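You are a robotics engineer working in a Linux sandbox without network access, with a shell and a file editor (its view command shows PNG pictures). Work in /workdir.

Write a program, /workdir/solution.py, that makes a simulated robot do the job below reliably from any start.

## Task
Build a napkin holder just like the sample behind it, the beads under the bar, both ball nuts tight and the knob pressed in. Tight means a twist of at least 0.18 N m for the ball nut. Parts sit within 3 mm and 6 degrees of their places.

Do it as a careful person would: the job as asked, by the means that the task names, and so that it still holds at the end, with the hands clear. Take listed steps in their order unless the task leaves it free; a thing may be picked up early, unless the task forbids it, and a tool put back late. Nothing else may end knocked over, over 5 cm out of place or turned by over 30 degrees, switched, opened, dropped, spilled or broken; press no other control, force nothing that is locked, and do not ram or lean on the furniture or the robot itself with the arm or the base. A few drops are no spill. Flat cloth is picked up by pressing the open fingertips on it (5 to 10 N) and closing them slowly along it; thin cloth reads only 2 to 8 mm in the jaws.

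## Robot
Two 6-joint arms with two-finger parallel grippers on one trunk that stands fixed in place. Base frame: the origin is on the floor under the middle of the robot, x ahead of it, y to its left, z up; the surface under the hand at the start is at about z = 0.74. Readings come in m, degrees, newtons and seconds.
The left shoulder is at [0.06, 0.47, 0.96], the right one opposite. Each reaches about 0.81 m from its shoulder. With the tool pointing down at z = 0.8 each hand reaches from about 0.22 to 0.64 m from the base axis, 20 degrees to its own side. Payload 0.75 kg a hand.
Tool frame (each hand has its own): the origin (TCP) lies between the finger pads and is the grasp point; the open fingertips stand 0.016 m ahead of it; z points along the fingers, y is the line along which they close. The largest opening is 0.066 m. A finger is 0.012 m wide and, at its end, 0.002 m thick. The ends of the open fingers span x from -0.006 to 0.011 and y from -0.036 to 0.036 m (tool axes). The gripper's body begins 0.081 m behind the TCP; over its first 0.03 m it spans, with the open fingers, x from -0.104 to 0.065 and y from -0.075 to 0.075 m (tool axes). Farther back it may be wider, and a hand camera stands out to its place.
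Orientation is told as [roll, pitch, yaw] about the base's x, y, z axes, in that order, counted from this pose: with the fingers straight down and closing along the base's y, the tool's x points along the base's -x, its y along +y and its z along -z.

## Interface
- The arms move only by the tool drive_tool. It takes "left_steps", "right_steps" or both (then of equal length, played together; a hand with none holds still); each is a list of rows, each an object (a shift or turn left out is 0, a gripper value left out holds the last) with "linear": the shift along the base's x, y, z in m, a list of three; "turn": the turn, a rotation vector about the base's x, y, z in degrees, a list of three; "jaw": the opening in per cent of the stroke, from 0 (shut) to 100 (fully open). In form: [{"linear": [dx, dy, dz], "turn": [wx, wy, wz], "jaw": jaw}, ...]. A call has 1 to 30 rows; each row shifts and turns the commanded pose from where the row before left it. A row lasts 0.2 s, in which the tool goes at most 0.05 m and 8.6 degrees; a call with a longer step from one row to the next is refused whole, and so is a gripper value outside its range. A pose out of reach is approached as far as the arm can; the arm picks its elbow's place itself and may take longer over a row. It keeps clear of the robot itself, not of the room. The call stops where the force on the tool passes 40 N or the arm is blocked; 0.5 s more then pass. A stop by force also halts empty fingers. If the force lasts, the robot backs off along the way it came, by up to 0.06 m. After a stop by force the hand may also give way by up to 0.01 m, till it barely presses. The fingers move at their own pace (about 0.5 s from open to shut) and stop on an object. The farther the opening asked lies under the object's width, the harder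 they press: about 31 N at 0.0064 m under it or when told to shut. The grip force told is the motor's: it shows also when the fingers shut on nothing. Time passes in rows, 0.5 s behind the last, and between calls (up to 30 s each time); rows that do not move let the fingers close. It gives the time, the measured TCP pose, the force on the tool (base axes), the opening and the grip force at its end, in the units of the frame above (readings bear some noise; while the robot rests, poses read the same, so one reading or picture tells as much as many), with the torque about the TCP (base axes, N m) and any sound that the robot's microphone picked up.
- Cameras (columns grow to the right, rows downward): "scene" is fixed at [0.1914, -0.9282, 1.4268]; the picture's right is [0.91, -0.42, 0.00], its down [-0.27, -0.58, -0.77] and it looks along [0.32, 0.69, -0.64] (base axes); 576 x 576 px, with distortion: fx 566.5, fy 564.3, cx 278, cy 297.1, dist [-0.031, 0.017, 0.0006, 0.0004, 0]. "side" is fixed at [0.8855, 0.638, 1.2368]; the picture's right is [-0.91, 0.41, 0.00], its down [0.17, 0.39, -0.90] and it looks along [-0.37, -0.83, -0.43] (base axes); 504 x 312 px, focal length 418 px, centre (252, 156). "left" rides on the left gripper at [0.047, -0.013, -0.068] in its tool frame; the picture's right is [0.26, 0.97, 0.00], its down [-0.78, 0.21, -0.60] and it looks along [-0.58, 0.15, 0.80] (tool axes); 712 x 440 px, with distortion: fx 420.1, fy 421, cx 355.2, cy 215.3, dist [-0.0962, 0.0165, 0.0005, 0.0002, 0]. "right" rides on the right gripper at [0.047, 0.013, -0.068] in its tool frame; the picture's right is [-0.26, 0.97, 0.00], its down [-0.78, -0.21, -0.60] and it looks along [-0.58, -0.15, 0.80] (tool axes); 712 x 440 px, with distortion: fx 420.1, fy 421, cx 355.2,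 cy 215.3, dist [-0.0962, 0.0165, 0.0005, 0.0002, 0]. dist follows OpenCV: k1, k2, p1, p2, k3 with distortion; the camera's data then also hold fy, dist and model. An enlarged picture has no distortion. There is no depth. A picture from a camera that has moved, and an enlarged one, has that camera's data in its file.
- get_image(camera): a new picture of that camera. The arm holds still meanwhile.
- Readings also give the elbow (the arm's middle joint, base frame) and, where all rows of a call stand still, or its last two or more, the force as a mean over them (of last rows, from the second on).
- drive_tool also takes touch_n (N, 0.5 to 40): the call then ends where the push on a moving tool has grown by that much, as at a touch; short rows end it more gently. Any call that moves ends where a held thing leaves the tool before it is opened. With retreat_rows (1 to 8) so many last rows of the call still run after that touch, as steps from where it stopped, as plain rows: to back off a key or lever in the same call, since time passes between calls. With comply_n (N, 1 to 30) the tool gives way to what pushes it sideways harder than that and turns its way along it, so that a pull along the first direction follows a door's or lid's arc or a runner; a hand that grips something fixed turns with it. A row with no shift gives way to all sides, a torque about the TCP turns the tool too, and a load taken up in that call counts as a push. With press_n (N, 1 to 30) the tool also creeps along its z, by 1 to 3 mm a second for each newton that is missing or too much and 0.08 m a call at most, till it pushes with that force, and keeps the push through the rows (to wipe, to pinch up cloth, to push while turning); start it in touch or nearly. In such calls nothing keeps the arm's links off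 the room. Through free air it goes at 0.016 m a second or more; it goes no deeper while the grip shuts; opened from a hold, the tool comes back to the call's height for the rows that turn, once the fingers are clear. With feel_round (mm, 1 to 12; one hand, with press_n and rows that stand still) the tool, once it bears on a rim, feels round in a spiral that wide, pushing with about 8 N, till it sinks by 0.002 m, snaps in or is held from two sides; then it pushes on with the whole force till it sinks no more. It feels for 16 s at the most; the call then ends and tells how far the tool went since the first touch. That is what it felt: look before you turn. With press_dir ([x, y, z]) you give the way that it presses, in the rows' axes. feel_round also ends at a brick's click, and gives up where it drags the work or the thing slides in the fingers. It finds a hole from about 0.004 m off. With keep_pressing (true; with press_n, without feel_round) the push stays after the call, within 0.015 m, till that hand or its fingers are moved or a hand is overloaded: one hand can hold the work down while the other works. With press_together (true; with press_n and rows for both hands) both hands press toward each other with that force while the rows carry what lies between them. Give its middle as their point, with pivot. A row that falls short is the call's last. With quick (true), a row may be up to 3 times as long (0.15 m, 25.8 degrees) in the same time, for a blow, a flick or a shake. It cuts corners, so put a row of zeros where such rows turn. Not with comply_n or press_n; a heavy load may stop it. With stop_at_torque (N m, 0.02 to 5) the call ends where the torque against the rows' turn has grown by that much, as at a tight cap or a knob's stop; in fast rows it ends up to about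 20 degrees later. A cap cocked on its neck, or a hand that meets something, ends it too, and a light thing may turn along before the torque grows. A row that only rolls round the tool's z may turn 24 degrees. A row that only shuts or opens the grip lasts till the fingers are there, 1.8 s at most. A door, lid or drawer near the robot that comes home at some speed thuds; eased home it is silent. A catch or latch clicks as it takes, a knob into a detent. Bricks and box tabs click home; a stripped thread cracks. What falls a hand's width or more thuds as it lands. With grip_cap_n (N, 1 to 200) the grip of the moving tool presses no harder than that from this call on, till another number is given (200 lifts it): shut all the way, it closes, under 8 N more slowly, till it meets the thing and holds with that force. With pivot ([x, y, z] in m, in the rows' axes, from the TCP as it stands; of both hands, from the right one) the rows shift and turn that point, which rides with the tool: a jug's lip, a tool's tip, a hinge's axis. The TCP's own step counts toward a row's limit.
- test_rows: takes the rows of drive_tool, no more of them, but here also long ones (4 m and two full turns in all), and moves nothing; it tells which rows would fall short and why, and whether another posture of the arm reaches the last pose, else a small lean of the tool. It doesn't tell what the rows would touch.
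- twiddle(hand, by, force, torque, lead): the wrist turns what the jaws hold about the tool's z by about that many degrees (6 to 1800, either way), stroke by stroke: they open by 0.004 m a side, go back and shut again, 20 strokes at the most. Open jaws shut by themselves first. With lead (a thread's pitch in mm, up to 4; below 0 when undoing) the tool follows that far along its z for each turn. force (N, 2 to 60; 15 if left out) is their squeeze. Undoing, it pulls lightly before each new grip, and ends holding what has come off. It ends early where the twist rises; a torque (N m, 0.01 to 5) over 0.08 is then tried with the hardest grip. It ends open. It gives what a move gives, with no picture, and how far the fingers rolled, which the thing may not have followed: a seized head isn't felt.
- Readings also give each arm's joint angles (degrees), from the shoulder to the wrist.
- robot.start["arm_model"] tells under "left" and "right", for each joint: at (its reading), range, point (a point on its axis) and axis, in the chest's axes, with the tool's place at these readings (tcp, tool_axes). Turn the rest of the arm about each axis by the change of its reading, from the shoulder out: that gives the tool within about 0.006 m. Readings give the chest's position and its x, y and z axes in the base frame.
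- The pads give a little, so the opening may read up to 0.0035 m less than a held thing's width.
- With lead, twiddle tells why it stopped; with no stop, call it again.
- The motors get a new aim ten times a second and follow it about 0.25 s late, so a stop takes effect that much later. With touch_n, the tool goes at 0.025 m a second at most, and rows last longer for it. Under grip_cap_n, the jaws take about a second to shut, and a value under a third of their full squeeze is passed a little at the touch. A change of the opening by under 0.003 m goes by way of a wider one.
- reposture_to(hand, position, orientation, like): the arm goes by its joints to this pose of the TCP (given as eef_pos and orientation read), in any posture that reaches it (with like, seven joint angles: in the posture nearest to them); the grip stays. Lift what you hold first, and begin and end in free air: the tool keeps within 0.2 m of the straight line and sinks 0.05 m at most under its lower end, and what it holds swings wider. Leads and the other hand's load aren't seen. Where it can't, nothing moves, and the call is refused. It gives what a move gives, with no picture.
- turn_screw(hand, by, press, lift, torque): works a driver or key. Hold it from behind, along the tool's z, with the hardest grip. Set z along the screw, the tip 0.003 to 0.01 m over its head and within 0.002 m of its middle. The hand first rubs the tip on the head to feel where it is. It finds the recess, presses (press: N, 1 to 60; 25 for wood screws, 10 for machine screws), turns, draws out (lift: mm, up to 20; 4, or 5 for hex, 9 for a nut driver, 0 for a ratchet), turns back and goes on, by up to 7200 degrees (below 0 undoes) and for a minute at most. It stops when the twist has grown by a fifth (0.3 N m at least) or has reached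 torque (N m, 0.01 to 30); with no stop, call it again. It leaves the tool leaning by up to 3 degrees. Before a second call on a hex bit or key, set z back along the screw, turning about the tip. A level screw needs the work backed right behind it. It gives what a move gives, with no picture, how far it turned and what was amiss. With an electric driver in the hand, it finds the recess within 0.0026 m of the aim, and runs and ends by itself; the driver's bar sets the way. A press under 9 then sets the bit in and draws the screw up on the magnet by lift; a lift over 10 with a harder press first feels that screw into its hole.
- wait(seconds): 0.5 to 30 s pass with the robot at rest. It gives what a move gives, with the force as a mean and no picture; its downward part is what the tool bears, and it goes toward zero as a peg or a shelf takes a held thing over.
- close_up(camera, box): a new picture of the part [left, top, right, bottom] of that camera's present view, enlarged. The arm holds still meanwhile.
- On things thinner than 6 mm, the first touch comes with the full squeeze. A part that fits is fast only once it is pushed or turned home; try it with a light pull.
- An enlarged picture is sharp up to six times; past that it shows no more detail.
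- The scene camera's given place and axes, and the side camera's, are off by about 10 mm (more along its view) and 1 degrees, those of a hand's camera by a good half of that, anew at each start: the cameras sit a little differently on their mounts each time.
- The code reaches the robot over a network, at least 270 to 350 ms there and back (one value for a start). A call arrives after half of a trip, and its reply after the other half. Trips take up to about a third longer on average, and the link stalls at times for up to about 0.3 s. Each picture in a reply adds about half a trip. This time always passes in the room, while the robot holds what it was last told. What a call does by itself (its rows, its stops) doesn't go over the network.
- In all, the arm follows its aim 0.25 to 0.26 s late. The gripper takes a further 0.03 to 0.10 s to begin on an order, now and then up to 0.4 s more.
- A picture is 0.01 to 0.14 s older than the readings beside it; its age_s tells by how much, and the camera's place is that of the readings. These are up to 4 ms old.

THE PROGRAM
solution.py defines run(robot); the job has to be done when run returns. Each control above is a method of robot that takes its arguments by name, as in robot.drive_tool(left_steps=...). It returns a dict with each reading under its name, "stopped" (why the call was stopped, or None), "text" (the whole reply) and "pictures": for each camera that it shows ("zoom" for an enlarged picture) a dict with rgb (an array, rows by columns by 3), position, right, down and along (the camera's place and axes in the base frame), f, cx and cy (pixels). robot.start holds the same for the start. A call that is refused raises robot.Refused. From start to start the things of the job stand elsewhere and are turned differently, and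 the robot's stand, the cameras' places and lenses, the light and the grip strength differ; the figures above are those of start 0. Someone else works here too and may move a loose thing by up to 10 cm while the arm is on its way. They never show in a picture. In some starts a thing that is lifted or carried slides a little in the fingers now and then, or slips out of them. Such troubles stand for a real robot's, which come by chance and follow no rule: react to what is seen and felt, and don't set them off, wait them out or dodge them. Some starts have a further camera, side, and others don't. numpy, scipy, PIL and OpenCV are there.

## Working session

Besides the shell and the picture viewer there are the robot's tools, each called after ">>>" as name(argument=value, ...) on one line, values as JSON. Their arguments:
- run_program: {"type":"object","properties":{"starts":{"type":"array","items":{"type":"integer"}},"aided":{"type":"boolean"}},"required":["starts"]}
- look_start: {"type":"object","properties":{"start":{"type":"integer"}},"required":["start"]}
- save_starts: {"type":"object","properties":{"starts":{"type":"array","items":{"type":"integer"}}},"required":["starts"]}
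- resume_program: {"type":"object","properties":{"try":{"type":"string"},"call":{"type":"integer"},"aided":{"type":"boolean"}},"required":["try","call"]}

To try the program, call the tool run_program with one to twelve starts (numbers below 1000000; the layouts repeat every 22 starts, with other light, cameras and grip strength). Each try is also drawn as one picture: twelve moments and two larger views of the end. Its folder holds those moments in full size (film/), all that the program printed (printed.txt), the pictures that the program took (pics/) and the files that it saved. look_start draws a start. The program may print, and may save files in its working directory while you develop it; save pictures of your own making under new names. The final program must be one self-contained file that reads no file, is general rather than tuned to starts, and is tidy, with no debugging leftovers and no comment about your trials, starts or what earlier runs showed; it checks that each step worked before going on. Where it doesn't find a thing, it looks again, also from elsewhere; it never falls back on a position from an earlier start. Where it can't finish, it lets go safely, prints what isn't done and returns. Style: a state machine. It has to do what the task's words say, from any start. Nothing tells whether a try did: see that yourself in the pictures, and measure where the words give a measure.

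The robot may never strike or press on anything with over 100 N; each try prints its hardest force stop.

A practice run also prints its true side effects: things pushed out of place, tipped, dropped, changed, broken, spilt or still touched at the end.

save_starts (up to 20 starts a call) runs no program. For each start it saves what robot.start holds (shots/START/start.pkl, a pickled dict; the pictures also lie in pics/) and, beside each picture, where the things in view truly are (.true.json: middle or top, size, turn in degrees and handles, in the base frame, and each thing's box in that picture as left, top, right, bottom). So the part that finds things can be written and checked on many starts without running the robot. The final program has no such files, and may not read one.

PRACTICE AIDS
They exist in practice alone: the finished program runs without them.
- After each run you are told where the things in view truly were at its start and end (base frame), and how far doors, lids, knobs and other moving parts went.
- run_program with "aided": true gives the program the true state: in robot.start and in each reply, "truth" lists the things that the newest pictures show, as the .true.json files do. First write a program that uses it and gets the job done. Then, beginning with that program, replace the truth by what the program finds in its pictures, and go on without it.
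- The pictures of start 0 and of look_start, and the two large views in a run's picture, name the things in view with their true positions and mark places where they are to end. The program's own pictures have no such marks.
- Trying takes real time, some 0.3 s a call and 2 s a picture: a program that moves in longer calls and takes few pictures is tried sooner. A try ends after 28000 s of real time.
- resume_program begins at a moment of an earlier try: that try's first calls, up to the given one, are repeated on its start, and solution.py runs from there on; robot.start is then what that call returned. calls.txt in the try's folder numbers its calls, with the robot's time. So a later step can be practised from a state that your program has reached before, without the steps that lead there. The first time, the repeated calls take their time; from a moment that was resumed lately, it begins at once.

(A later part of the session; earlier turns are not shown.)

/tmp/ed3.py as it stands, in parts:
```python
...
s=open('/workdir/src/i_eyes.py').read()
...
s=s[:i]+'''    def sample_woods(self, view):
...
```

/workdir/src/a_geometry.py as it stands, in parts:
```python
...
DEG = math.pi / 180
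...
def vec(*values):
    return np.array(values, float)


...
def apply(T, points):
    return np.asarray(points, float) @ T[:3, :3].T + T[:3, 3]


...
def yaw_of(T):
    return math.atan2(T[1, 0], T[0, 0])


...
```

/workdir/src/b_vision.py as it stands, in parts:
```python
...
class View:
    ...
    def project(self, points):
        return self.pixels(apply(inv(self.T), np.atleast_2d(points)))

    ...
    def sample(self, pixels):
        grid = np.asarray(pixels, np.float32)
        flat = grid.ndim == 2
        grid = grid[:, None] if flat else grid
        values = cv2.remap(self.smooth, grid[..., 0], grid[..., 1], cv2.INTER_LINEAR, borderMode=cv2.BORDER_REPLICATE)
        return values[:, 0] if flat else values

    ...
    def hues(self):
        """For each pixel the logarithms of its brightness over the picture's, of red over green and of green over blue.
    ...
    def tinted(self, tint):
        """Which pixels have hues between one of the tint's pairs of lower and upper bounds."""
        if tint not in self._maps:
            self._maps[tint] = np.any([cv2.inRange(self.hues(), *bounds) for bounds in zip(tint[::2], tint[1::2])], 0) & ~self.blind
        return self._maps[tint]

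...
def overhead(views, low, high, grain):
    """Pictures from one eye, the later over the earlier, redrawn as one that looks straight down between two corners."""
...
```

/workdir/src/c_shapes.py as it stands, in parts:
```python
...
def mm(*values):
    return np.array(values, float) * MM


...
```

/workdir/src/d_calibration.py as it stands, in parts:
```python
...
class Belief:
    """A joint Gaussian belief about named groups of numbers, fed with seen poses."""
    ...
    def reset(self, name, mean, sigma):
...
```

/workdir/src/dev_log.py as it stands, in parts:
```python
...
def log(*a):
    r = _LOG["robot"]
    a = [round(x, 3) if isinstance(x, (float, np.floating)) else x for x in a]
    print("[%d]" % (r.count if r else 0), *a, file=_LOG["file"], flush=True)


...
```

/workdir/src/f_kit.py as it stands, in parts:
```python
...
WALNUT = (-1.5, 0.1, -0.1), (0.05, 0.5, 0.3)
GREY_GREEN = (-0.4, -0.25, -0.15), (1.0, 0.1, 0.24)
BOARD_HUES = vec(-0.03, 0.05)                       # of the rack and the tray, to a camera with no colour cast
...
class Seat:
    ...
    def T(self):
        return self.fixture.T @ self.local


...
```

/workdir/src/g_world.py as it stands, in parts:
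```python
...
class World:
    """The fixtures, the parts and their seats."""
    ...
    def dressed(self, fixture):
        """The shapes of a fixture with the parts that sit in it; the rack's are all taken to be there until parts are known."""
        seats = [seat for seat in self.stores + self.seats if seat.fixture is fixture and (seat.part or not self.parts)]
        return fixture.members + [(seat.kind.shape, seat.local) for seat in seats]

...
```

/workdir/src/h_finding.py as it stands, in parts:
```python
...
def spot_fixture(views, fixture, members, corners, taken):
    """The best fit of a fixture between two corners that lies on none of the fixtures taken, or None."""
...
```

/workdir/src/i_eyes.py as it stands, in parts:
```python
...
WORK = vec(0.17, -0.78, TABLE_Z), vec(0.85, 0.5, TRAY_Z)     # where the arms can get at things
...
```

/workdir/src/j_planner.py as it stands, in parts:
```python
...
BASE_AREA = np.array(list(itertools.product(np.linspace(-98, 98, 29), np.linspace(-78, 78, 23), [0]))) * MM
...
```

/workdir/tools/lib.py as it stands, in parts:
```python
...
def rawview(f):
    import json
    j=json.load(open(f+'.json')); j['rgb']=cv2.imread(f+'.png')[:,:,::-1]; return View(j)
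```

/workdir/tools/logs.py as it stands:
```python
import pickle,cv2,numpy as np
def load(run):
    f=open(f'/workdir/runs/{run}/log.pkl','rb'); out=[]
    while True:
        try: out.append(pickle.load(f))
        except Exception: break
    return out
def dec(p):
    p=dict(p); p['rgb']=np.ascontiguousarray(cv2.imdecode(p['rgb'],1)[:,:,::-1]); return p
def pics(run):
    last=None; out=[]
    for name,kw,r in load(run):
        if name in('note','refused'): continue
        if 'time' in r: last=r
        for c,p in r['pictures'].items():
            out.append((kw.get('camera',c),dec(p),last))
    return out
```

View /workdir/view/a.png

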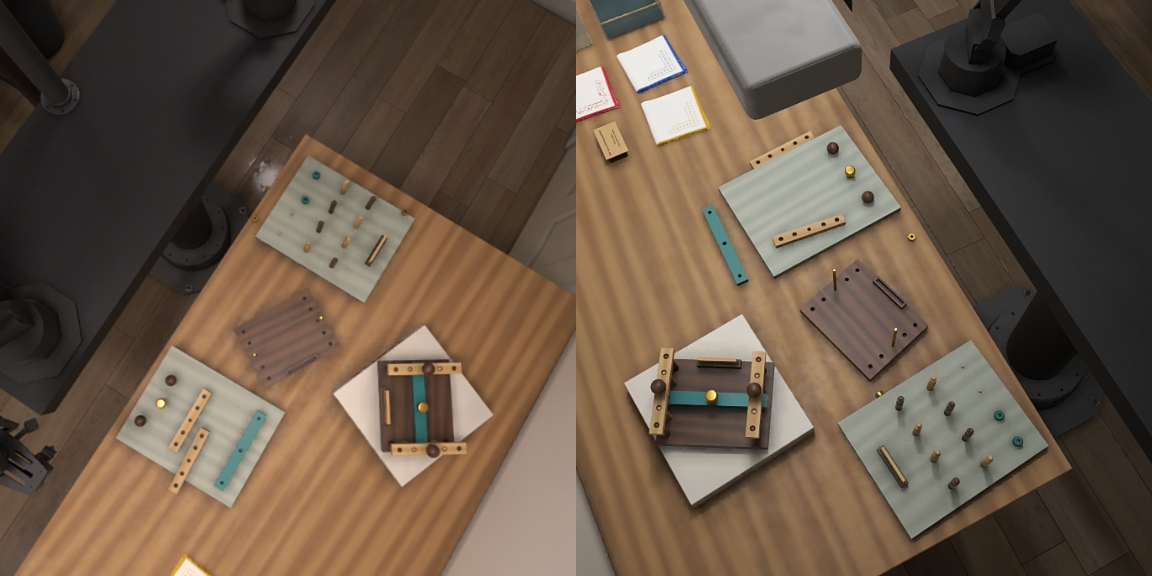

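View /workdir/runs/033_start13201/film.png

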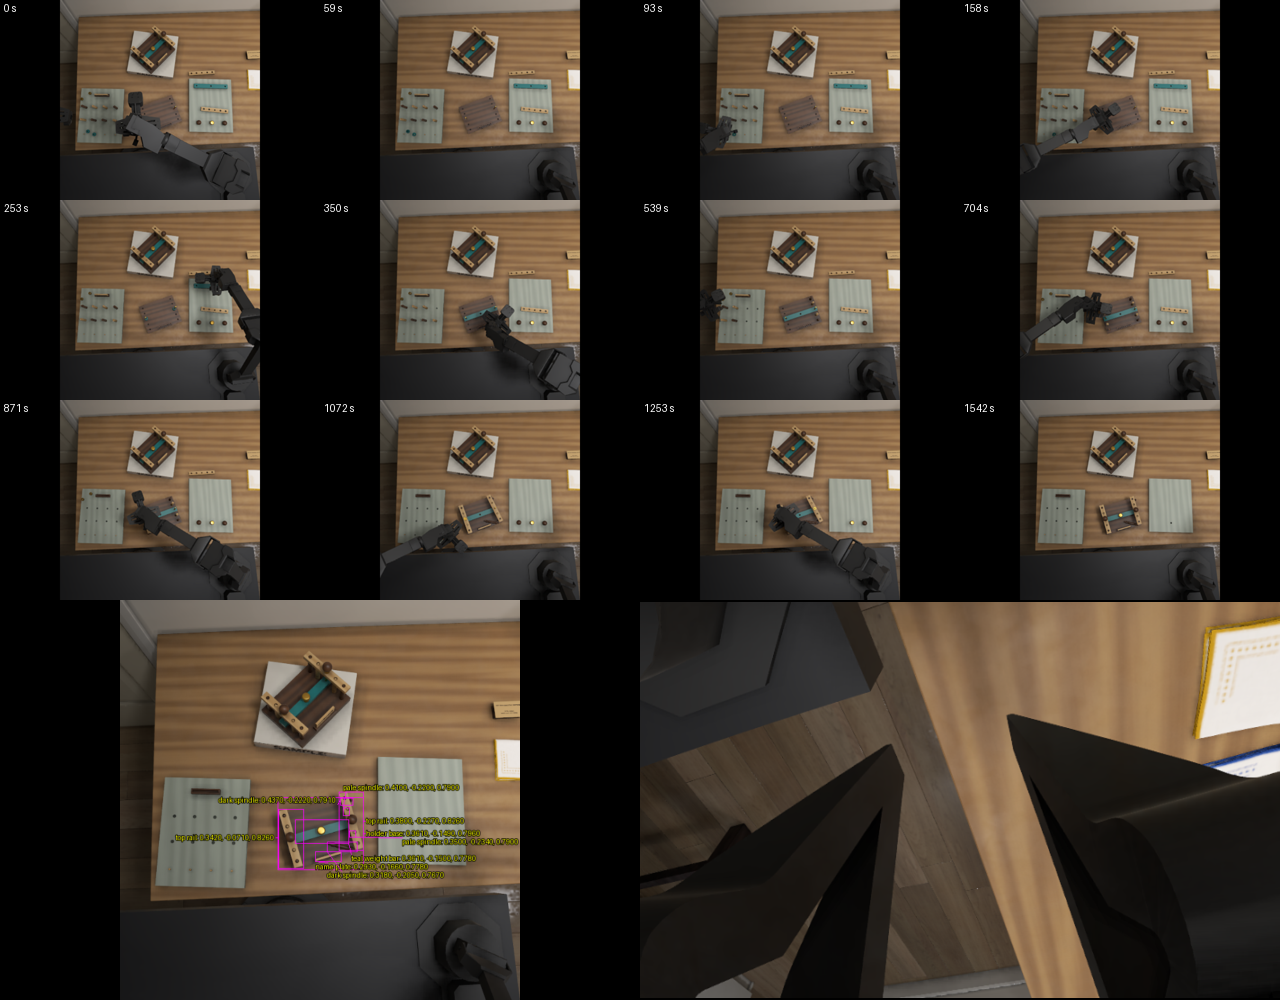

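```bash
cd /workdir; cmp solution.py bak/solution_033_final.py && echo same; grep -n "def spot_fixture" -A60 src/h_finding.py | head -110; grep -n "WALNUT" src/*.py; ls tools
```

```text
same
56:def spot_fixture(views, fixture, members, corners, taken):
57-    """The best fit of a fixture between two corners that lies on none of the fixtures taken, or None."""
58-    coarse = overhead(views, corners[0] - mm(150, 150, 0), corners[1] + mm(150, 150, 0), 0.003)
59-    if fixture.tint is TEAL:
60-        gate = share(coarse, TEAL, 25) > 0.02
61-    else:
62-        gate = share(coarse, fixture.tint, 35) > 0.35
63-    for other in taken:
64-        gate &= ~coarse.covered(other.members[0][0].solids, other.T)
65-    poses = [pose((0, 0, fixture.level), R) for R in turns(4, 180)]
66-    fits = []
67-    for _, pixel, index in sweep(coarse, members, poses, gate, 5):
68-        T = pose(coarse.on_level(pixel, fixture.level)[0], poses[index][:3, :3])
69-        if all(norm((T - fit.T)[:2, 3]) > 0.02 for fit in fits):
70-            fine = overhead(views, *around(T[:3, 3], 0.23), 0.0015)
71-            both = [locate(fine, members, T @ pose(R=R), spread((0.005, 0.005, 0.004), (0.7, 0.7, 2))) for R in HALF_TURNS[:2]]
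72-            fits.append(max(both, key=lambda fit: fit.merit))
73-            if fits[-1].support > 0.8:
74-                break
75-    return max((fit for fit in fits if fit.support > 0.6 and fit.count > 100), key=lambda fit: fit.merit, default=None)
76-
77-
78-def match_part(view, world, part, T, doubt, wide=True):
79-    """Fit a part near T; the fit's worth joins how well its edges and its colour agree."""
80-    fit = locate(view, part.members, T, doubt, world.screens(view, T, part.kind.length / 2 + 0.01, part), wide)
81-    inside = within(view, fit.pixels) & (view.rgb.min(2) < GLARE)
82-    colour = view.tinted(part.kind.tint)[inside].sum() / (inside.sum() + 1)
83-    fit.worth = fit.support * min(1.0, 0.4 + colour) * min(1.0, 0.5 + fit.count / 50) - 0.008 * fit.cost
84-    return fit
85-
86-
87-def identify(view, world, relief, part, pixel, turned):
88-    """The best fit of a loose part whose middle is seen near the pixel, turned about as the pose turned tells.
89-
90-    One view hardly tells the rack's top from the table beside it, so a fit counts for less where it cuts into something,
91-    or lies lower than the part did before."""
92-    kind, guesses, fits = part.kind, [], []
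93-    before = part.last_seen if part.local is None else part.T[:3, 3]
94-    for level, shift in itertools.product((TABLE_Z, TRAY_Z), JITTER):
95-        T = relief.lay(kind, pose(view.on_level(pixel, level + turned[2, 3])[0] + shift, turned[:3, :3]))
96-        T = pose(view.on_level(pixel, T[2, 3])[0], T[:3, :3])
97-        if all(abs(T[2, 3] - other[2, 3]) > 0.003 or norm(difference(T, other)[3:]) > 5 * DEG for other in guesses):
98-            guesses.append(T)
99-    for T in guesses:
100-        tilt = 0.3 if np.abs(T[2, :3]).max() > 0.9999 else 4
101-        fit = match_part(view, world, part, T, spread((0.003, 0.003, 0.001), (tilt, tilt, 2 if kind.length > 0.05 else 8)),
102-                         kind.length > 0.1)
103-        rest = min((abs(relief.lay(kind, shifted(fit.T, shift / 2))[2, 3] - fit.T[2, 3]) for shift in JITTER))
104-        fit.worth -= min(0.3, 20 * max(rest - 0.003, 0))
105-        cuts = relief.rooms(apply(fit.T, 0.5 * kind.bulk), 0)[0] < -0.008
106-        lower = before is not None and norm(fit.T[:2, 3] - before[:2]) < 0.03 and before[2] - fit.T[2, 3] > 0.011
107-        fits.append((fit.worth - 0.2 * cuts - 0.1 * lower, fit))
108-    return max(fits, key=lambda item: item[0])[1]
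109-
110-
111-def spot_part(view, world, part, rests, most, zone):
112-    """The fits of a loose part in an overhead view, the best first: away from all known parts, and where zone is true."""
113-    kind = part.kind
114-    solids = [(thing, apply(thing.T @ M, corners)) for thing in world.things(part) for shape, M in thing.members
115-              for corners in shape.solids]
116-    known = view.covered([c for thing, c in solids if isinstance(thing, Part) or c[:, 2].max() > TABLE_Z + 0.035], SAME)
src/f_kit.py:9:WALNUT = (-1.5, 0.1, -0.1), (0.05, 0.5, 0.3)
src/g_world.py:137:        self.base = Fixture("base", belief, BASE_MEMBERS, BASE_Z, WALNUT, vec(0.4 * MM, 0.4 * MM, 0.2 * DEG))
build.sh
e1.py
e2.py
e3.py
e4.py
ed.py
lg.sh
lib.py
logs.py
m.py
m2.py
mont.py
t_all.py
t_base.py
t_bead.py
t_c.py
t_cache.py
t_cal.py
t_cal2.py
t_calls.py
t_cmd.py
t_col.py
t_depth.py
t_dr.py
t_drag.py
t_ekf.py
t_end.py
t_f.py
t_f3.py
t_fing.py
t_fing0.py
t_fing2.py
t_fix.py
t_fric.py
t_fric2.py
t_g.py
t_geo.py
t_j.py
t_k.py
t_kin.py
t_knob.py
t_knob2.py
t_lk.py
t_mask.py
t_mock.py
t_n.py
t_nr.py
t_o.py
t_parts.py
t_piv.py
t_pl.py
t_plan.py
t_pnp.py
t_prof.py
t_q.py
t_ref.py
t_replay.py
t_rev.py
t_rods.py
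t_roll.py
t_self.py
t_self2.py
t_sm.py
t_sp.py
t_sp2.py
t_st.py
t_stock.py
t_top.py
t_v.py
t_v2.py
t_z.py
truth.py
```

```bash
cd /workdir; cat tools/lib.py; cat tools/t_fix.py | head -60; sed -n 1,56p src/h_finding.py; grep -n "def tinted" -B2 -A22 src/*.py; grep -n "def share" -A10 src/*.py; grep -n "spot_fixture" -B25 -A25 src/[i-z]*.py | head -150
```

```text
import sys,time,os
sys.path.insert(0,'/workdir/tools')
from logs import *; from mont import mont
for _f in sorted(os.listdir('/workdir/src')):
    if _f[1]=='_' and _f.endswith('.py'): exec(compile(open('/workdir/src/'+_f).read(),_f,'exec'))
exec(open('/workdir/src/dev_log.py').read())
U6=np.array([1e3,1e3,1e3,1/DEG,1/DEG,1/DEG])
def draw(view,members,T,others=(),im=None,col=(0,255,0),sc=2,gamma=0.6):
    if im is None:
        im=cv2.resize(view.rgb[:,:,::-1],None,fx=sc,fy=sc,interpolation=cv2.INTER_CUBIC); im=np.ascontiguousarray((255*(im/255.)**gamma).astype(np.uint8))
    P,N,s,o=contour(view,members,T,others,3.0)
    if len(P):
        for p in view.project(apply(T,P)): cv2.circle(im,tuple(np.round(((p+.5)*sc-.5)*16).astype(int).tolist()),int(10*max(1,sc/2)),col,-1,cv2.LINE_AA,4)
    return im
def reading(r,h): return pose(r[h+'_eef_pos'],Rotation.from_euler('xyz',r[h+'_orientation'],degrees=True).as_matrix()@TOOL_DOWN)
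from scipy.spatial import cKDTree
def dense(view,members,T):
    eye=apply(inv(T),view.T[:3,3]); Ps=[];Ns=[]
    for sh,M in members:
        P,N,_=sh.outline(apply(inv(M),eye)); Ps.append(apply(M,P)); Ns.append(N@M[:3,:3].T)
    P=np.vstack(Ps); N=unit(((np.vstack(Ns)@T[:3,:3].T)@view.T[:3,:3])[:,:2])
    return view.project(apply(T,P)),N
def fit_params(make,G,keys,data,iters=4,reach=3,eps=5e-5,verbose=True):
    """data: list of [view,T,cov,others,extra]; make(G,extra)->members"""
    G=dict(G)
    for it in range(iters):
        A=np.eye(len(keys))/0.003**2; b=np.zeros(len(keys)); sup=[]
        cache={}
        for d in data:
            view,T,cov,others,ex=d
            key=repr(ex)
            if key not in cache: cache[key]=(make(G,ex),[make({**G,k:G[k]+eps},ex) for k in keys])
            mem,alts=cache[key]
            f=refine(view,mem,T,T,cov,others,(reach,3),3.0); d[1]=T=f.T; sup.append(f.support)
            P,N,S,_=contour(view,mem,T,others,3.0)
            if len(P)<6: continue
            px,J=pixel_rates(view,T,P,N); off,bel=edge_candidates(view,px,N,S,reach)
            like=bel*np.exp(-.5*(off/(reach*.5))**2); tot=like.sum(1); w=tot/(tot+.15); r=(like*off).sum(1)/(tot+1e-9)
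            Jg=[]
            for m in alts:
                q,n=dense(view,m,T)
                i=cKDTree(np.c_[q,n*6]).query(np.c_[px,N*6])[1]
                dd=((q[i]-px)*n[i]).sum(1); dd[np.abs(dd)>1.5]=0
                Jg.append(dd/eps)
            Jg=np.array(Jg).T
            Hpp=(J*w[:,None]).T@J+np.linalg.inv(cov); Hpg=(J*w[:,None]).T@Jg
            A+=(Jg*w[:,None]).T@Jg-Hpg.T@np.linalg.solve(Hpp,Hpg)
            b+=Jg.T@(w*r)-Hpg.T@np.linalg.solve(Hpp,J.T@(w*r))
        x=np.linalg.solve(A,b)
        for k,v in zip(keys,x): G[k]+=v
        if verbose and it in(0,iters-1): print('sup %.3f'%np.mean(sup),' '.join('%s=%.2f'%(k,G[k]*1e3) for k in keys))
    return G
def darkmask(v):
    return cv2.dilate((cv2.morphologyEx(((v.smooth.max(2)<45)&(np.ptp(v.smooth,axis=2)<9)).astype(np.uint8),cv2.MORPH_OPEN,np.ones((15,15)))),np.ones((7,7)))>0
def topview(v,z,x0,x1,y0,y1,res):
    xs=np.arange(x1,x0,-res); ys=np.arange(y1,y0,-res)
    X,Y=np.meshgrid(xs,ys,indexing='ij')
    px=v.project(np.c_[X.ravel(),Y.ravel(),np.full(X.size,z)]).reshape(*X.shape,2).astype(np.float32)
    return cv2.remap(v.rgb[:,:,::-1].copy(),px[...,0],px[...,1],cv2.INTER_CUBIC)
def rawview(f):
    import json
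    j=json.load(open(f+'.json')); j['rgb']=cv2.imread(f+'.png')[:,:,::-1]; return View(j)
from lib import *
from t_o import scene
from truth import things
import pickle
def fixtures(views,show=False):
    B=Belief(); W=World(B); taken=[]; out=[]
    for fx,mem in ((W.sample,SAMPLE_MEMBERS),(W.rack,RACK_MEMBERS+[(s.kind.shape,s.local) for s in W.stores]),(W.tray,TRAY_MEMBERS),(W.base,BASE_MEMBERS)):
        t=time.time(); fits=spot_fixture(views,fx,mem,vec(.25,-.6,.75),vec(.95,.4,.75),taken)
        out.append(fx.name+' '+' '.join('%.2f/%d'%(f.support,f.merit) for f in fits[:3])+' %.1fs'%(time.time()-t))
        if not fits: print("NONE",out); return None
        f=fits[0]; B.reset(fx.name,vec(*f.T[:2,3],yaw_of(f.T)),vec(1,1,1)); taken.append(fx); fx.fit=f
    print(' | '.join(out)); return W
if __name__=='__main__':
    ims=[]
    for s in map(int,sys.argv[1:]):
        run,full,zs,st=scene(s); print(s,end=' '); W=fixtures([full]+zs)
        if W is None: continue
        v=overhead([full]+zs,vec(.18,-.74,.75),vec(1.0,.48,.75),.0024); im=None
        for fx in W.fixtures: im=draw(v,fx.members,fx.fit.T,im=im,sc=1,gamma=1)
        b=[t for t in things(s) if t['name']=='holder base'][0]; print('   base err',(W.base.T[:2,3]-b['centre'][:2])*1e3,wrap(yaw_of(W.base.T)-b['yaw']*DEG)/DEG)
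        ims.append(im)
    cv2.imwrite('/workdir/view/p.png',mont(ims,3))


# ---------------------------------------------------------------- finding things in pictures

JITTER = [mm(0, 0, 0), mm(4, 0, 0), mm(-4, 0, 0), mm(0, 4, 0), mm(0, -4, 0)]
GLARE = 215     # a pixel that is so bright in all three colours tells nothing of a thing's own


def around(point, distance):
    """The corners of the square of table that reaches that far from the point."""
    return vec(point[0] - distance, point[1] - distance, TABLE_Z), vec(point[0] + distance, point[1] + distance, TRAY_Z)


def tiles(view, pixels):
    """Boxes, each a third of the view across, that between them cover these pixels."""
    size = vec(view.width, view.height) // 3
    last = vec(view.width, view.height) - size
    pixels = pixels[view.shows(pixels)]
    corners = np.array(list(itertools.product(*(np.linspace(0, end, 33).round() for end in last))))
    low, high = corners + 10 * (corners > 0), corners + size - 10 * (corners < last)
    inside = ((pixels > low[:, None]) & (pixels < high[:, None])).all(2)
    left, weight, boxes = inside.any(0), 1 / inside.sum(0).clip(1) ** 2, []
    while left.any():
        best = (inside[:, left] @ weight[left]).argmax()
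        left &= ~inside[best]
        boxes.append([int(edge) for edge in (*corners[best], *(corners[best] + size))])
    return boxes


def share(view, tint, size):
    """For each pixel, how much of the square of that many pixels around it has the tint."""
    return cv2.blur(view.tinted(tint).astype(np.float32), (size, size))


def within(view, pixels):
    """What the view shows inside the outline of these pixels."""
    mask = np.zeros(view.blind.shape, np.uint8)
    if len(pixels) > 2:
        cv2.fillConvexPoly(mask, cv2.convexHull(np.round(pixels).astype(np.int32)), 1)
    return cv2.erode(mask, np.ones((3, 3), np.uint8)) > view.blind


def steep(view, points):
    """Whether the view looks down on each point steeply enough to tell what lies there."""
    sight = points - view.T[:3, 3]
    return np.linalg.norm(sight[..., :2], axis=-1) < -1.15 * sight[..., 2]


def paleness(view, pixels):
    """How light and yellow the view is at these pixels, which tells pale wood from dark."""
    u, v = np.round(pixels).astype(int).T
    light, _, yellow = np.median(view.hues()[v, u], 0)
    return light + 8 * yellow


def spot_fixture(views, fixture, members, corners, taken):
src/b_vision.py-217-        return self._hues
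src/b_vision.py-218-
src/b_vision.py:219:    def tinted(self, tint):
src/b_vision.py-220-        """Which pixels have hues between one of the tint's pairs of lower and upper bounds."""
src/b_vision.py-221-        if tint not in self._maps:
src/b_vision.py-222-            self._maps[tint] = np.any([cv2.inRange(self.hues(), *bounds) for bounds in zip(tint[::2], tint[1::2])], 0) & ~self.blind
src/b_vision.py-223-        return self._maps[tint]
src/b_vision.py-224-
src/b_vision.py-225-    def covered(self, solids, T):
src/b_vision.py-226-        """Which pixels these convex solids cover."""
src/b_vision.py-227-        mask = np.zeros(self.blind.shape, np.uint8)
src/b_vision.py-228-        for corners in solids:
src/b_vision.py-229-            local = apply(inv(self.T) @ T, corners)
src/b_vision.py-230-            if local[:, 2].min() < 0.05:
src/b_vision.py-231-                local = np.vstack([(local + share * (local[:, None] - local)).reshape(-1, 3) for share in (0, 0.25, 0.5)])
src/b_vision.py-232-            local = local[local[:, 2] > 0.008]
src/b_vision.py-233-            if len(local):
src/b_vision.py-234-                cv2.fillConvexPoly(mask, cv2.convexHull(np.clip(self.pixels(local), -9999, 9999).round().astype(np.int32)), 1)
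src/b_vision.py-235-        return mask > 0
src/b_vision.py-236-
src/b_vision.py-237-
src/b_vision.py-238-def contrast(change, level):
src/b_vision.py-239-    """The strength of a colour change relative to the brightness around it; a change of hue counts the more."""
src/b_vision.py-240-    relative = change / (level + 14)
src/b_vision.py-241-    grey = relative.mean(-1)
src/h_finding.py:30:def share(view, tint, size):
src/h_finding.py-31-    """For each pixel, how much of the square of that many pixels around it has the tint."""
src/h_finding.py-32-    return cv2.blur(view.tinted(tint).astype(np.float32), (size, size))
src/h_finding.py-33-
src/h_finding.py-34-
src/h_finding.py-35-def within(view, pixels):
src/h_finding.py-36-    """What the view shows inside the outline of these pixels."""
src/h_finding.py-37-    mask = np.zeros(view.blind.shape, np.uint8)
src/h_finding.py-38-    if len(pixels) > 2:
src/h_finding.py-39-        cv2.fillConvexPoly(mask, cv2.convexHull(np.round(pixels).astype(np.int32)), 1)
src/h_finding.py-40-    return cv2.erode(mask, np.ones((3, 3), np.uint8)) > view.blind
src/i_eyes.py-40-
src/i_eyes.py-41-    def enlarged(self, box):
src/i_eyes.py-42-        view = View(self.robot.close_up(camera="scene", box=box)["pictures"]["zoom"], self.cast("scene"))
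src/i_eyes.py-43-        view.T = self.scene_camera(self.belief["scene"]) @ inv(self.told_scene) @ view.T
src/i_eyes.py-44-        return view
src/i_eyes.py-45-
src/i_eyes.py-46-    def scene_close_up(self, point):
src/i_eyes.py-47-        """An enlargement of the scene camera's picture about a point."""
src/i_eyes.py-48-        view = self.scene_views()[0]
src/i_eyes.py-49-        middle = np.clip(view.project(point)[0], 80, (view.width - 80, view.height - 80))
src/i_eyes.py-50-        return self.enlarged([int(edge) for edge in (*(middle - 80), *(middle + 80))])
src/i_eyes.py-51-
src/i_eyes.py-52-    def align(self, views):
src/i_eyes.py-53-        """Give the scene camera's views the pose and the colour cast that it is now believed to have."""
src/i_eyes.py-54-        change = self.scene_camera(self.belief["scene"]) @ inv(views[0].T)
src/i_eyes.py-55-        for view in views:
src/i_eyes.py-56-            view.T, view.cast = change @ view.T, self.cast("scene")
src/i_eyes.py-57-
src/i_eyes.py-58-    def sighting(self, fixture, assumed, camera, names):
src/i_eyes.py-59-        """The pose at which the fixture appears to a camera that is assumed to stand at a given pose."""
src/i_eyes.py-60-        return (lambda *values: assumed @ inv(camera(*values[:-1])) @ level_pose(values[-1], fixture.level)), names + [fixture.name]
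src/i_eyes.py-61-
src/i_eyes.py-62-    def find_fixture(self, fixture, views, camera, names, corners=WORK):
src/i_eyes.py-63-        """Search the views for a fixture, whatever was known of its place; tells whether it was found."""
src/i_eyes.py-64-        taken = [other for other in self.world.fixtures if other is not fixture and other.found]
src/i_eyes.py:65:        fit = spot_fixture(views, fixture, self.world.dressed(fixture), corners, taken)
src/i_eyes.py-66-        if fit:
src/i_eyes.py-67-            self.belief.reset(fixture.name, vec(*fit.T[:2, 3], yaw_of(fit.T)), vec(0.05, 0.05, 0.2))
src/i_eyes.py-68-            seen, noise = fit.measurement()
src/i_eyes.py-69-            self.belief.update(*self.sighting(fixture, views[0].T, camera, names), seen, noise + spread(0.0005, 0.1))
src/i_eyes.py-70-        return fit is not None
src/i_eyes.py-71-
src/i_eyes.py-72-    def confirm(self, fixture, views):
src/i_eyes.py-73-        """Tells whether the scene camera's views show a fixture where it is believed to stand."""
src/i_eyes.py-74-        function, names = self.sighting(fixture, views[0].T, self.scene_camera, ["scene"])
src/i_eyes.py-75-        flat = overhead(views, *around(fixture.T[:3, 3], 0.23), 0.0015)
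src/i_eyes.py-76-        fit = locate(flat, self.world.dressed(fixture), fixture.T, spread((0.004, 0.004, 0.003), (0.5, 0.5, 1.5)),
src/i_eyes.py-77-                     self.world.screens(flat, fixture.T, 0.2, fixture, *(part for part in self.world.parts if part.seat)))
src/i_eyes.py-78-        log("confirm", fixture.name, "%.2f/%d" % (fit.support, fit.count), difference(fit.T, fixture.T) * U6)  #dbg
src/i_eyes.py-79-        if fit.support < 0.55:
src/i_eyes.py-80-            return False
src/i_eyes.py-81-        self.belief.loosen(fixture.name, vec(0.001, 0.001, 0.5 * DEG))
src/i_eyes.py-82-        seen, noise = fit.measurement()
src/i_eyes.py-83-        return self.belief.update(function, names, seen, noise + spread(0.001, 0.2), 60) < 60
src/i_eyes.py-84-
src/i_eyes.py-85-    def base_drawn(self, T, rod):
src/i_eyes.py-86-        """The base has been drawn to about T by a rod, and may have turned about that more or less than foreseen."""
src/i_eyes.py-87-        self.belief.reset("base", vec(*T[:2, 3], yaw_of(T)), vec(0.003, 0.003, 0.01))
src/i_eyes.py-88-        swivel = np.r_[np.cross(UP, -T[:3, :3] @ RODS[rod])[:2], 1] * 6 * DEG
src/i_eyes.py-89-        self.belief.covariance[np.ix_(*[self.belief.slots["base"]] * 2)] += np.outer(swivel, swivel)
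src/i_eyes.py-90-
```

```bash
cd /workdir; cat runs/033_start13219/printed.txt | head -30; ls runs/033_start13219/pics | head -50; cat src/f_kit.py | head -25; nproc; cat tools/build.sh
```

```text
the base was not found
the base was not found
the base was not found
the base was not found
the base was not found
the base was not found
the base was not found
the base was not found
the base was not found
Not done: the whole holder
000_left.json
000_left.png
000_right.json
000_right.png
000_scene.json
000_scene.png
000_side.json
000_side.png
004_scene.json
004_scene.png
005_left.json
005_left.png
006_right.json
006_right.png
007_scene.json
007_scene.png
008_zoom.json
008_zoom.png
009_zoom.json
009_zoom.png
010_zoom.json
010_zoom.png
011_zoom.json
011_zoom.png
012_zoom.json
012_zoom.png
013_zoom.json
013_zoom.png
014_zoom.json
014_zoom.png
015_zoom.json
015_zoom.png
016_zoom.json
016_zoom.png
017_zoom.json
017_zoom.png
019_zoom.json
019_zoom.png
020_left.json
020_left.png
021_right.json
021_right.png
023_scene.json
023_scene.png
024_zoom.json
024_zoom.png
025_zoom.json
025_zoom.png
026_zoom.json
026_zoom.png


# ---------------------------------------------------------------- kinds of parts

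TEAL = (-2.5, -3.0, -0.6), (1.5, -0.22, 0.4)        # bounds on the hues of View.hues
BRASS = (-1.8, 0.05, 0.52), (1.5, 0.8, 3.0), (0.5, -0.05, 0.28), (2.0, 0.25, 3.0), (0.42, -0.06, 0.13), (2.0, 0.06, 3.0)
PALE = (-0.7, 0.08, 0.1), (1.2, 0.42, 0.58)
DARK = (-3.0, 0.06, -0.1), (-0.2, 0.55, 0.4)
WALNUT = (-1.5, 0.1, -0.1), (0.05, 0.5, 0.3)
GREY_GREEN = (-0.4, -0.25, -0.15), (1.0, 0.1, 0.24)
BOARD_HUES = vec(-0.03, 0.05)                       # of the rack and the tray, to a camera with no colour cast

TIP = mm(3.1, 0, 16)                                # the middle of the fingertips' ends, in the tool's axes
ON_SIDE = rot_x(math.pi / 2)
HALF_TURNS = [np.eye(3), rot_z(math.pi), rot_x(math.pi), rot_y(math.pi)]


def turns(step, over=360):
    return [rot_z(a * DEG) for a in range(0, over, step)]


class Grasp:
    """A way to pinch a part: the tool's pose T in the part's axes, the width there, and the gap left beside it when open.

    With a fitting grasp the part can be put in its place. A skewed one turns into its plain one as the fingers shut."""
2
#!/bin/bash
# build.sh [dev file]: without an argument, the final program
cd /workdir
if [ -z "$1" ]; then cat src/[a-z]_*.py | grep -v "#dbg$" > solution.py; else cat src/[a-z]_*.py src/dev_log.py "$@" > solution.py; fi
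python3 -c "import ast;ast.parse(open('/workdir/solution.py').read())"
```

```bash
cd /workdir; sed -n 1,40p src/i_eyes.py; sed -n 200,218p src/b_vision.py; grep -n "was not found" -B32 -A22 src/*.py | head -130; grep -n "find_fixture" src/*.py; cat runs/033_start13219/calls.txt | head -24 | cut -c1-120
```

```text
# ---------------------------------------------------------------- looking

WORK = vec(0.17, -0.78, TABLE_Z), vec(0.85, 0.5, TRAY_Z)     # where the arms can get at things
SURE, LIKELY = 0.8, 0.5                                      # the worth of a fit beyond doubt, and of one worth a closer look


class Eyes:
    """Takes the pictures and keeps the belief and the world in step with them."""

    def __init__(self, robot, belief, world):
        self.robot, self.belief, self.world = robot, belief, world
        self.told_scene = camera_pose(robot.start["pictures"]["scene"])
        belief.reset("scene", np.zeros(6), np.r_[0.01, 0.01, 0.015, vec(1, 1, 1) * DEG])
        self.refuted, self.casts = [], {"scene": [], "left": [], "right": []}

    def cast(self, camera):
        return np.median(self.casts[camera] or [(0, 0)], 0)

    def balance(self, camera, view, fixture):
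        """Learn a camera's colour cast from the top of the rack or the tray."""
        pixels = view.project(apply(fixture.T, BASE_AREA))
        pixels = pixels[view.shows(pixels)]
        if fixture.tint is GREY_GREEN and len(pixels) > 300:
            self.casts[camera].append(np.median(-np.diff(np.log(view.sample(pixels) + 4)), 0) - BOARD_HUES)

    def scene_camera(self, error):
        return nudged(self.told_scene, error)

    def scene_views(self, corners=None):
        """The scene camera's picture, followed by enlargements that cover the table between two corners."""
        views = [View(self.robot.get_image(camera="scene")["pictures"]["scene"])]
        self.align(views)
        if corners is not None:
            x, y = np.meshgrid(*(np.arange(corners[0][i], corners[1][i], 0.02) for i in (0, 1)))
            for box in tiles(views[0], views[0].project(np.c_[x.ravel(), y.ravel(), np.full(x.size, TRAY_Z)])):
                views.append(self.enlarged(box))
        return views

        return values[:, 0] if flat else values

    def edge_maps(self, step):
        """How surely an edge of each of eight directions lies near each place, on a grid of step pixels."""
        if step not in self._maps:
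            self._maps[step] = edge_maps(self.smooth, step)
        return self._maps[step]

    def hues(self):
        """For each pixel the logarithms of its brightness over the picture's, of red over green and of green over blue.

        The camera's colour cast is taken off the last two."""
        if self._hues is None:
            red, green, blue = np.log(self.smooth + 4).transpose(2, 0, 1)
            light = (red + green + blue) / 3
            self._hues = np.dstack([light - np.median(light[::5, ::5][~self.blind[::5, ::5]]),
                                    red - green - float(self.cast[0]), green - blue - float(self.cast[1])])
        return self._hues

src/l_job.py-18-        self.planner = Planner(self.world, self.arms)
src/l_job.py-19-        self.hands = Hands(self.world, self.eyes, self.planner)
src/l_job.py-20-        self.move = self.seat = self.arm = self.way = None
src/l_job.py-21-        self.troubles = self.idle = self.progress = self.pulls = 0
src/l_job.py-22-        self.awkward, self.doubts = [], []
src/l_job.py-23-        self.makeshift = False      # whether the base has had to be drawn for the sake of a single seat
src/l_job.py-24-
src/l_job.py-25-    def run(self, state):
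src/l_job.py-26-        while state:
src/l_job.py-27-            self.idle += 1
src/l_job.py-28-            state = self.leave if self.idle > STAMINA else state
src/l_job.py-29-            try:
src/l_job.py-30-                note_state(self, state)  #dbg
src/l_job.py-31-                state = state()
src/l_job.py-32-            except (Trouble, self.robot.Refused) as trouble:
src/l_job.py-33-                print(trouble)
src/l_job.py-34-                log("TROUBLE", trouble)  #dbg
src/l_job.py-35-                self.troubles += 1
src/l_job.py-36-                state = None if state == self.leave else self.recover if self.troubles < PATIENCE else self.leave
src/l_job.py-37-
src/l_job.py-38-    # getting one's bearings
src/l_job.py-39-
src/l_job.py-40-    def survey(self):
src/l_job.py-41-        """Take the arms out of the way and find the fixtures."""
src/l_job.py-42-        world, eyes = self.world, self.eyes
src/l_job.py-43-        for arm in self.arms:
src/l_job.py-44-            eyes.learn_mount(arm, None if self.troubles else self.robot.start["pictures"][arm.hand])
src/l_job.py-45-            self.hands.park(arm)
src/l_job.py-46-        views = eyes.scene_views(WORK if self.troubles else None)
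src/l_job.py-47-        for fixture in (world.sample, world.rack, world.tray, world.base):
src/l_job.py-48-            eyes.align(views)
src/l_job.py-49-            if not eyes.find_fixture(fixture, views, eyes.scene_camera, ["scene"]):
src/l_job.py:50:                raise Trouble(f"the {fixture.name} was not found")
src/l_job.py-51-            eyes.balance("scene", views[0], fixture)
src/l_job.py-52-        return self.calibrate
src/l_job.py-53-
src/l_job.py-54-    def calibrate(self):
src/l_job.py-55-        """Let each hand see the fixtures from several sides, which tells the arm's errors and their exact places."""
src/l_job.py-56-        world = self.world
src/l_job.py-57-        for arm in [arm for arm in self.arms if arm.held] or self.arms[::-1]:
src/l_job.py-58-            side = -math.copysign(1, arm.shoulder[1])
src/l_job.py-59-            own = min(world.rack, world.tray, key=lambda fixture: norm(fixture.T[:3, 3] - arm.shoulder))
src/l_job.py-60-            for fixture, distance, turn, slope in ((world.base, 0.38, 0, 25), (world.base, 0.32, 70, 20),
src/l_job.py-61-                                                   (world.base, 0.32, -60, 30), (own, 0.34, 0, 15)):
src/l_job.py-62-                self.hands.view(arm, fixture.T[:3, 3], distance, turn * side, slope)
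src/l_job.py-63-        log("CASTS", *[(c, len(v), self.eyes.cast(c)) for c, v in self.eyes.casts.items()])  #dbg
src/l_job.py-64-        if any(arm.held for arm in self.arms):
src/l_job.py-65-            return self.choose
src/l_job.py-66-        return self.take_stock if world.parts else self.read_sample
src/l_job.py-67-
src/l_job.py-68-    def read_sample(self):
src/l_job.py-69-        """See in the sample which spindles are to be dark and which pale; a hidden one is like its fellow in the other row."""
src/l_job.py-70-        target, seen = self.world.sample.T[:3, 3] + UP * 0.05, []
src/l_job.py-71-        for arm in self.arms:
src/l_job.py-72-            self.hands.park(arm)
src/i_eyes.py:62:    def find_fixture(self, fixture, views, camera, names, corners=WORK):
src/l_job.py:49:            if not eyes.find_fixture(fixture, views, eyes.scene_camera, ["scene"]):
src/l_job.py:94:            if not eyes.confirm(fixture, views) and eyes.find_fixture(fixture, views, eyes.scene_camera, ["scene"]):
src/l_job.py:145:            if view and eyes.find_fixture(fixture, [view], arm.camera_function(arm.q), arm.names, around(fixture.T[:3, 3], 0.1)):
1 4.3 s drive_tool
2 8.5 s drive_tool
3 8.9 s get_image
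4 12.3 s get_image
5 13.1 s get_image
6 13.7 s get_image
7 14.3 s close_up
8 14.8 s close_up
9 15.4 s close_up
10 15.9 s close_up
11 16.4 s close_up
12 16.9 s close_up
13 17.4 s close_up
14 17.9 s close_up
15 18.4 s close_up
16 18.9 s close_up
17 19.4 s close_up
18 23.4 s get_image
19 24.0 s get_image
20 24.6 s get_image
21 25.2 s close_up
22 25.8 s close_up
23 26.3 s close_up
24 26.8 s close_up
```

```bash
cd /workdir/tools; cat > t_w.py <<'E'
from lib import *
d='../runs/033_start13219/pics/'
views=[rawview(d+'007_scene')]+[rawview(d+'%03d_zoom'%i) for i in range(8,18)]
W=World(Belief()); taken=[]
for fx in (W.sample,W.rack,W.tray,W.base):
    t=time.time(); fit=spot_fixture(views,fx,W.dressed(fx),WORK,taken)
    print(fx.name, fit and (fit.support,fit.count,fit.T[:3,3],yaw_of(fit.T)/DEG), time.time()-t)
    if fit:
        W.base.belief.reset(fx.name,vec(*fit.T[:2,3],yaw_of(fit.T)),vec(1,1,1)); taken.append(fx)
c=overhead(views,WORK[0]-mm(150,150,0),WORK[1]+mm(150,150,0),0.003)
cv2.imwrite('/workdir/view/w.png',np.hstack([c.rgb[:,:,::-1],np.repeat(c.tinted(WALNUT)[...,None],3,2).astype(np.uint8)*255]))
E
PYTHONPATH=. timeout 100 python3 t_w.py
```

```text
Traceback (most recent call last):
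  File "/workdir/tools/t_w.py", line 1, in <module>
    from lib import *
  File "/workdir/tools/lib.py", line 3, in <module>
    from logs import *; from mont import mont
    ^^^^^^^^^^^^^^^^^^
  File "/workdir/tools/logs.py", line 1, in <module>
    import pickle,cv2,numpy as np
ModuleNotFoundError: No module named 'cv2'
```

```bash
cd /workdir/tools; which -a python python3; echo $PYTHONPATH; PYTHONPATH=.:$PYTHONPATH timeout 100 python3 t_w.py
```

```text
/bin/python
/bin/python3
sample (0.8674268270650306, 980, array([ 0.83, -0.17,  0.79]), -22.130368832696377) 1.5047271251678467
rack (0.836773770864163, 667, array([0.47, 0.09, 0.76]), -0.07183903960593638) 0.8445258140563965
tray (0.9717120402312727, 246, array([ 0.45, -0.46,  0.76]), 1.7247678849141315) 0.2592151165008545
base None 0.9699501991271973
```

View /workdir/view/w.png

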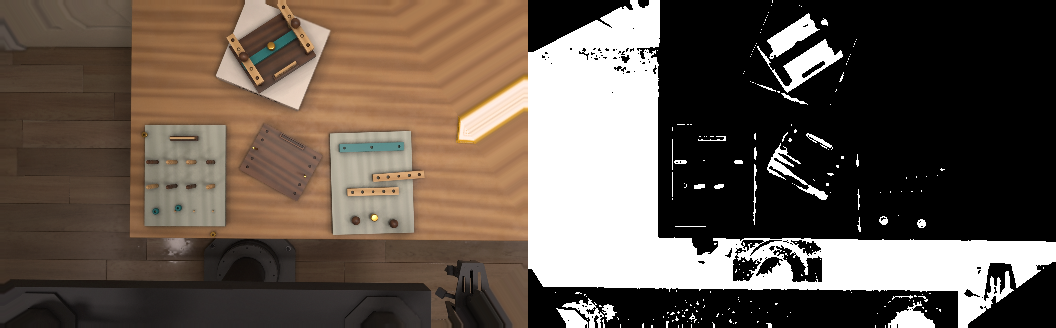

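```bash
cd /workdir/tools; cat > t_w.py <<'E'
from lib import *
d='../runs/033_start13219/pics/'
for name,views in (('plain',[rawview(d+'004_scene')]),('zoom',[rawview(d+'007_scene')]+[rawview(d+'%03d_zoom'%i) for i in range(8,18)])):
    W=World(Belief()); taken=[]; casts=[]
    for fx in (W.sample,W.rack,W.tray,W.base):
        for v in views:
            v.cast=np.median(casts or [(0,0)],0); v._hues=None
        t=time.time(); fit=spot_fixture(views,fx,W.dressed(fx),WORK,taken)
        print(name,fx.name, fit and (fit.support,fit.count,fit.T[:3,3],yaw_of(fit.T)/DEG), time.time()-t)
        if fit:
            W.base.belief.reset(fx.name,vec(*fit.T[:2,3],yaw_of(fit.T)),vec(1,1,1)); taken.append(fx)
            if fx.tint is GREY_GREEN:
                px=views[0].project(apply(fx.T,BASE_AREA)); casts.append(np.median(-np.diff(np.log(views[0].sample(px)+4)),0)-BOARD_HUES)
    print(casts)
    c=overhead(views,WORK[0]-mm(150,150,0),WORK[1]+mm(150,150,0),0.003)
    print('cast',c.cast)
    np.save('/tmp/h_%s.npy'%name,c.hues())
    cv2.imwrite('/workdir/view/w_%s.png'%name,cv2.resize(np.hstack([c.rgb[:,:,::-1],np.repeat(c.tinted(WALNUT)[...,None],3,2).astype(np.uint8)*255]),None,fx=1.5,fy=1.5))
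E
PYTHONPATH=.:$PYTHONPATH timeout 100 python3 t_w.py; grep -n "def sweep" -A40 ../src/*.py; grep -n "\.tint\b" ../src/*.py; ls ../runs/033_start13219
```

```text
plain sample (0.8202323161295162, 964, array([ 0.83, -0.17,  0.79]), -22.100680195420214) 1.255516529083252
plain rack (0.8146698808131737, 652, array([0.47, 0.09, 0.76]), -0.09392948524468535) 0.6894736289978027
plain tray (0.9702339923667289, 247, array([ 0.45, -0.46,  0.76]), -178.28194502233615) 0.2559850215911865
plain base None 0.7546155452728271
[array([0.07, 0.07]), array([0.07, 0.05])]
cast [0.07 0.06]
zoom sample (0.8674268270650306, 980, array([ 0.83, -0.17,  0.79]), -22.130368832696377) 1.3059706687927246
zoom rack (0.836773770864163, 667, array([0.47, 0.09, 0.76]), -0.07183903960593638) 0.7303571701049805
zoom tray (0.9717120402312727, 246, array([ 0.45, -0.46,  0.76]), 1.7247678849141315) 0.29761624336242676
zoom base None 0.825568675994873
[array([0.07, 0.07]), array([0.07, 0.05])]
cast [0.07 0.06]
../src/b_vision.py:458:def sweep(view, members, poses, gate, most, step=2, block=128):
../src/b_vision.py-459-    """Slide the members, in each of the poses, over an overhead view; the best places as (score, pixel, index of the pose)."""
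../src/b_vision.py-460-    gate = gate[::step, ::step]
../src/b_vision.py-461-    score, which = np.zeros(gate.shape, np.float32), np.zeros(gate.shape, int)
../src/b_vision.py-462-    border, maps = 130, None
../src/b_vision.py-463-    for top, left in itertools.product(range(0, gate.shape[0], block), range(0, gate.shape[1], block)):
../src/b_vision.py-464-        v, u = np.nonzero(gate[top:top + block, left:left + block])
../src/b_vision.py-465-        if not len(v):
../src/b_vision.py-466-            continue
../src/b_vision.py-467-        if maps is None:
../src/b_vision.py-468-            maps = np.pad((view.edge_maps(step) * 255).astype(np.uint8), ((0, 0), (border, border), (border, border)))
../src/b_vision.py-469-        v0, v1, u0, u1 = top + v.min(), top + v.max() + 1, left + u.min(), left + u.max() + 1
../src/b_vision.py-470-        middle = vec(u0 + u1, v0 + v1) * step / 2
../src/b_vision.py-471-        for index, T in enumerate(poses):
../src/b_vision.py-472-            T = pose(view.on_level(middle, T[2, 3])[0], T[:3, :3])
../src/b_vision.py-473-            points, normals, _, _ = contour(view, members, T, (), 1.5 * step, whole=True)
../src/b_vision.py-474-            pick = np.linspace(0, len(points) - 1, min(len(points), 140)).astype(int)
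../src/b_vision.py-475-            cells = np.clip(np.round((view.project(apply(T, points[pick])) - middle) / step), -border, border).astype(int) + border
../src/b_vision.py-476-            layers = np.round(np.arctan2(normals[pick, 1], normals[pick, 0]) / (math.pi / 8)).astype(int) % 8
../src/b_vision.py-477-            total = np.zeros((v1 - v0, u1 - u0), np.uint16)
../src/b_vision.py-478-            for layer, (du, dv) in zip(layers, cells):
../src/b_vision.py-479-                total += maps[layer, v0 + dv:v1 + dv, u0 + du:u1 + du]
../src/b_vision.py-480-            total = total / (255.0 * len(pick))
../src/b_vision.py-481-            better = total > score[v0:v1, u0:u1]
../src/b_vision.py-482-            score[v0:v1, u0:u1][better], which[v0:v1, u0:u1][better] = total[better], index
../src/b_vision.py-483-    score *= gate
../src/b_vision.py-484-    found = []
../src/b_vision.py-485-    while len(found) < most and score.max() > 0.15:
../src/b_vision.py-486-        v, u = np.unravel_index(score.argmax(), score.shape)
../src/b_vision.py-487-        found.append((float(score[v, u]), vec(u, v) * step, which[v, u]))
../src/b_vision.py-488-        cv2.circle(score, (int(u), int(v)), 5, 0, -1)
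../src/b_vision.py-489-    return found
../src/f_kit.py:48:        self.name, self.shape, self.tint, self.grasps = name, shape, tint, sum(grasps, [])
../src/g_world.py:12:        self.name, self.belief, self.members, self.level, self.tint, self.loose = name, belief, members, level, tint, loose
../src/h_finding.py:59:    if fixture.tint is TEAL:
../src/h_finding.py:62:        gate = share(coarse, fixture.tint, 35) > 0.35
../src/h_finding.py:82:    colour = view.tinted(part.kind.tint)[inside].sum() / (inside.sum() + 1)
../src/h_finding.py:117:    free = view.tinted(kind.tint) & (cv2.dilate(known.astype(np.uint8), np.ones((5, 5), np.uint8)) == 0)
../src/h_finding.py:126:    fellows = Relief([other for other in world.things(part, *world.fixtures) if other.kind.tint is kind.tint and not other.seat])
../src/i_eyes.py:25:        if fixture.tint is GREY_GREEN and len(pixels) > 300:
../src/i_eyes.py:275:                    least = SURE if sure or part.kind is RAIL else 0.72 if part.kind.tint in (PALE, DARK) else LIKELY
../src/i_eyes.py:313:                    kind = min(kinds, key=lambda kind: (bool(self.doubted(kind, seat.T[:3, 3])), (kind.tint is PALE) != pale))
../src/l_job.py:121:                if not part.seat and part.kind.tint is world.missing[0].kind.tint:
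calls.txt
film
film.png
pics
printed.txt
solution.py
```

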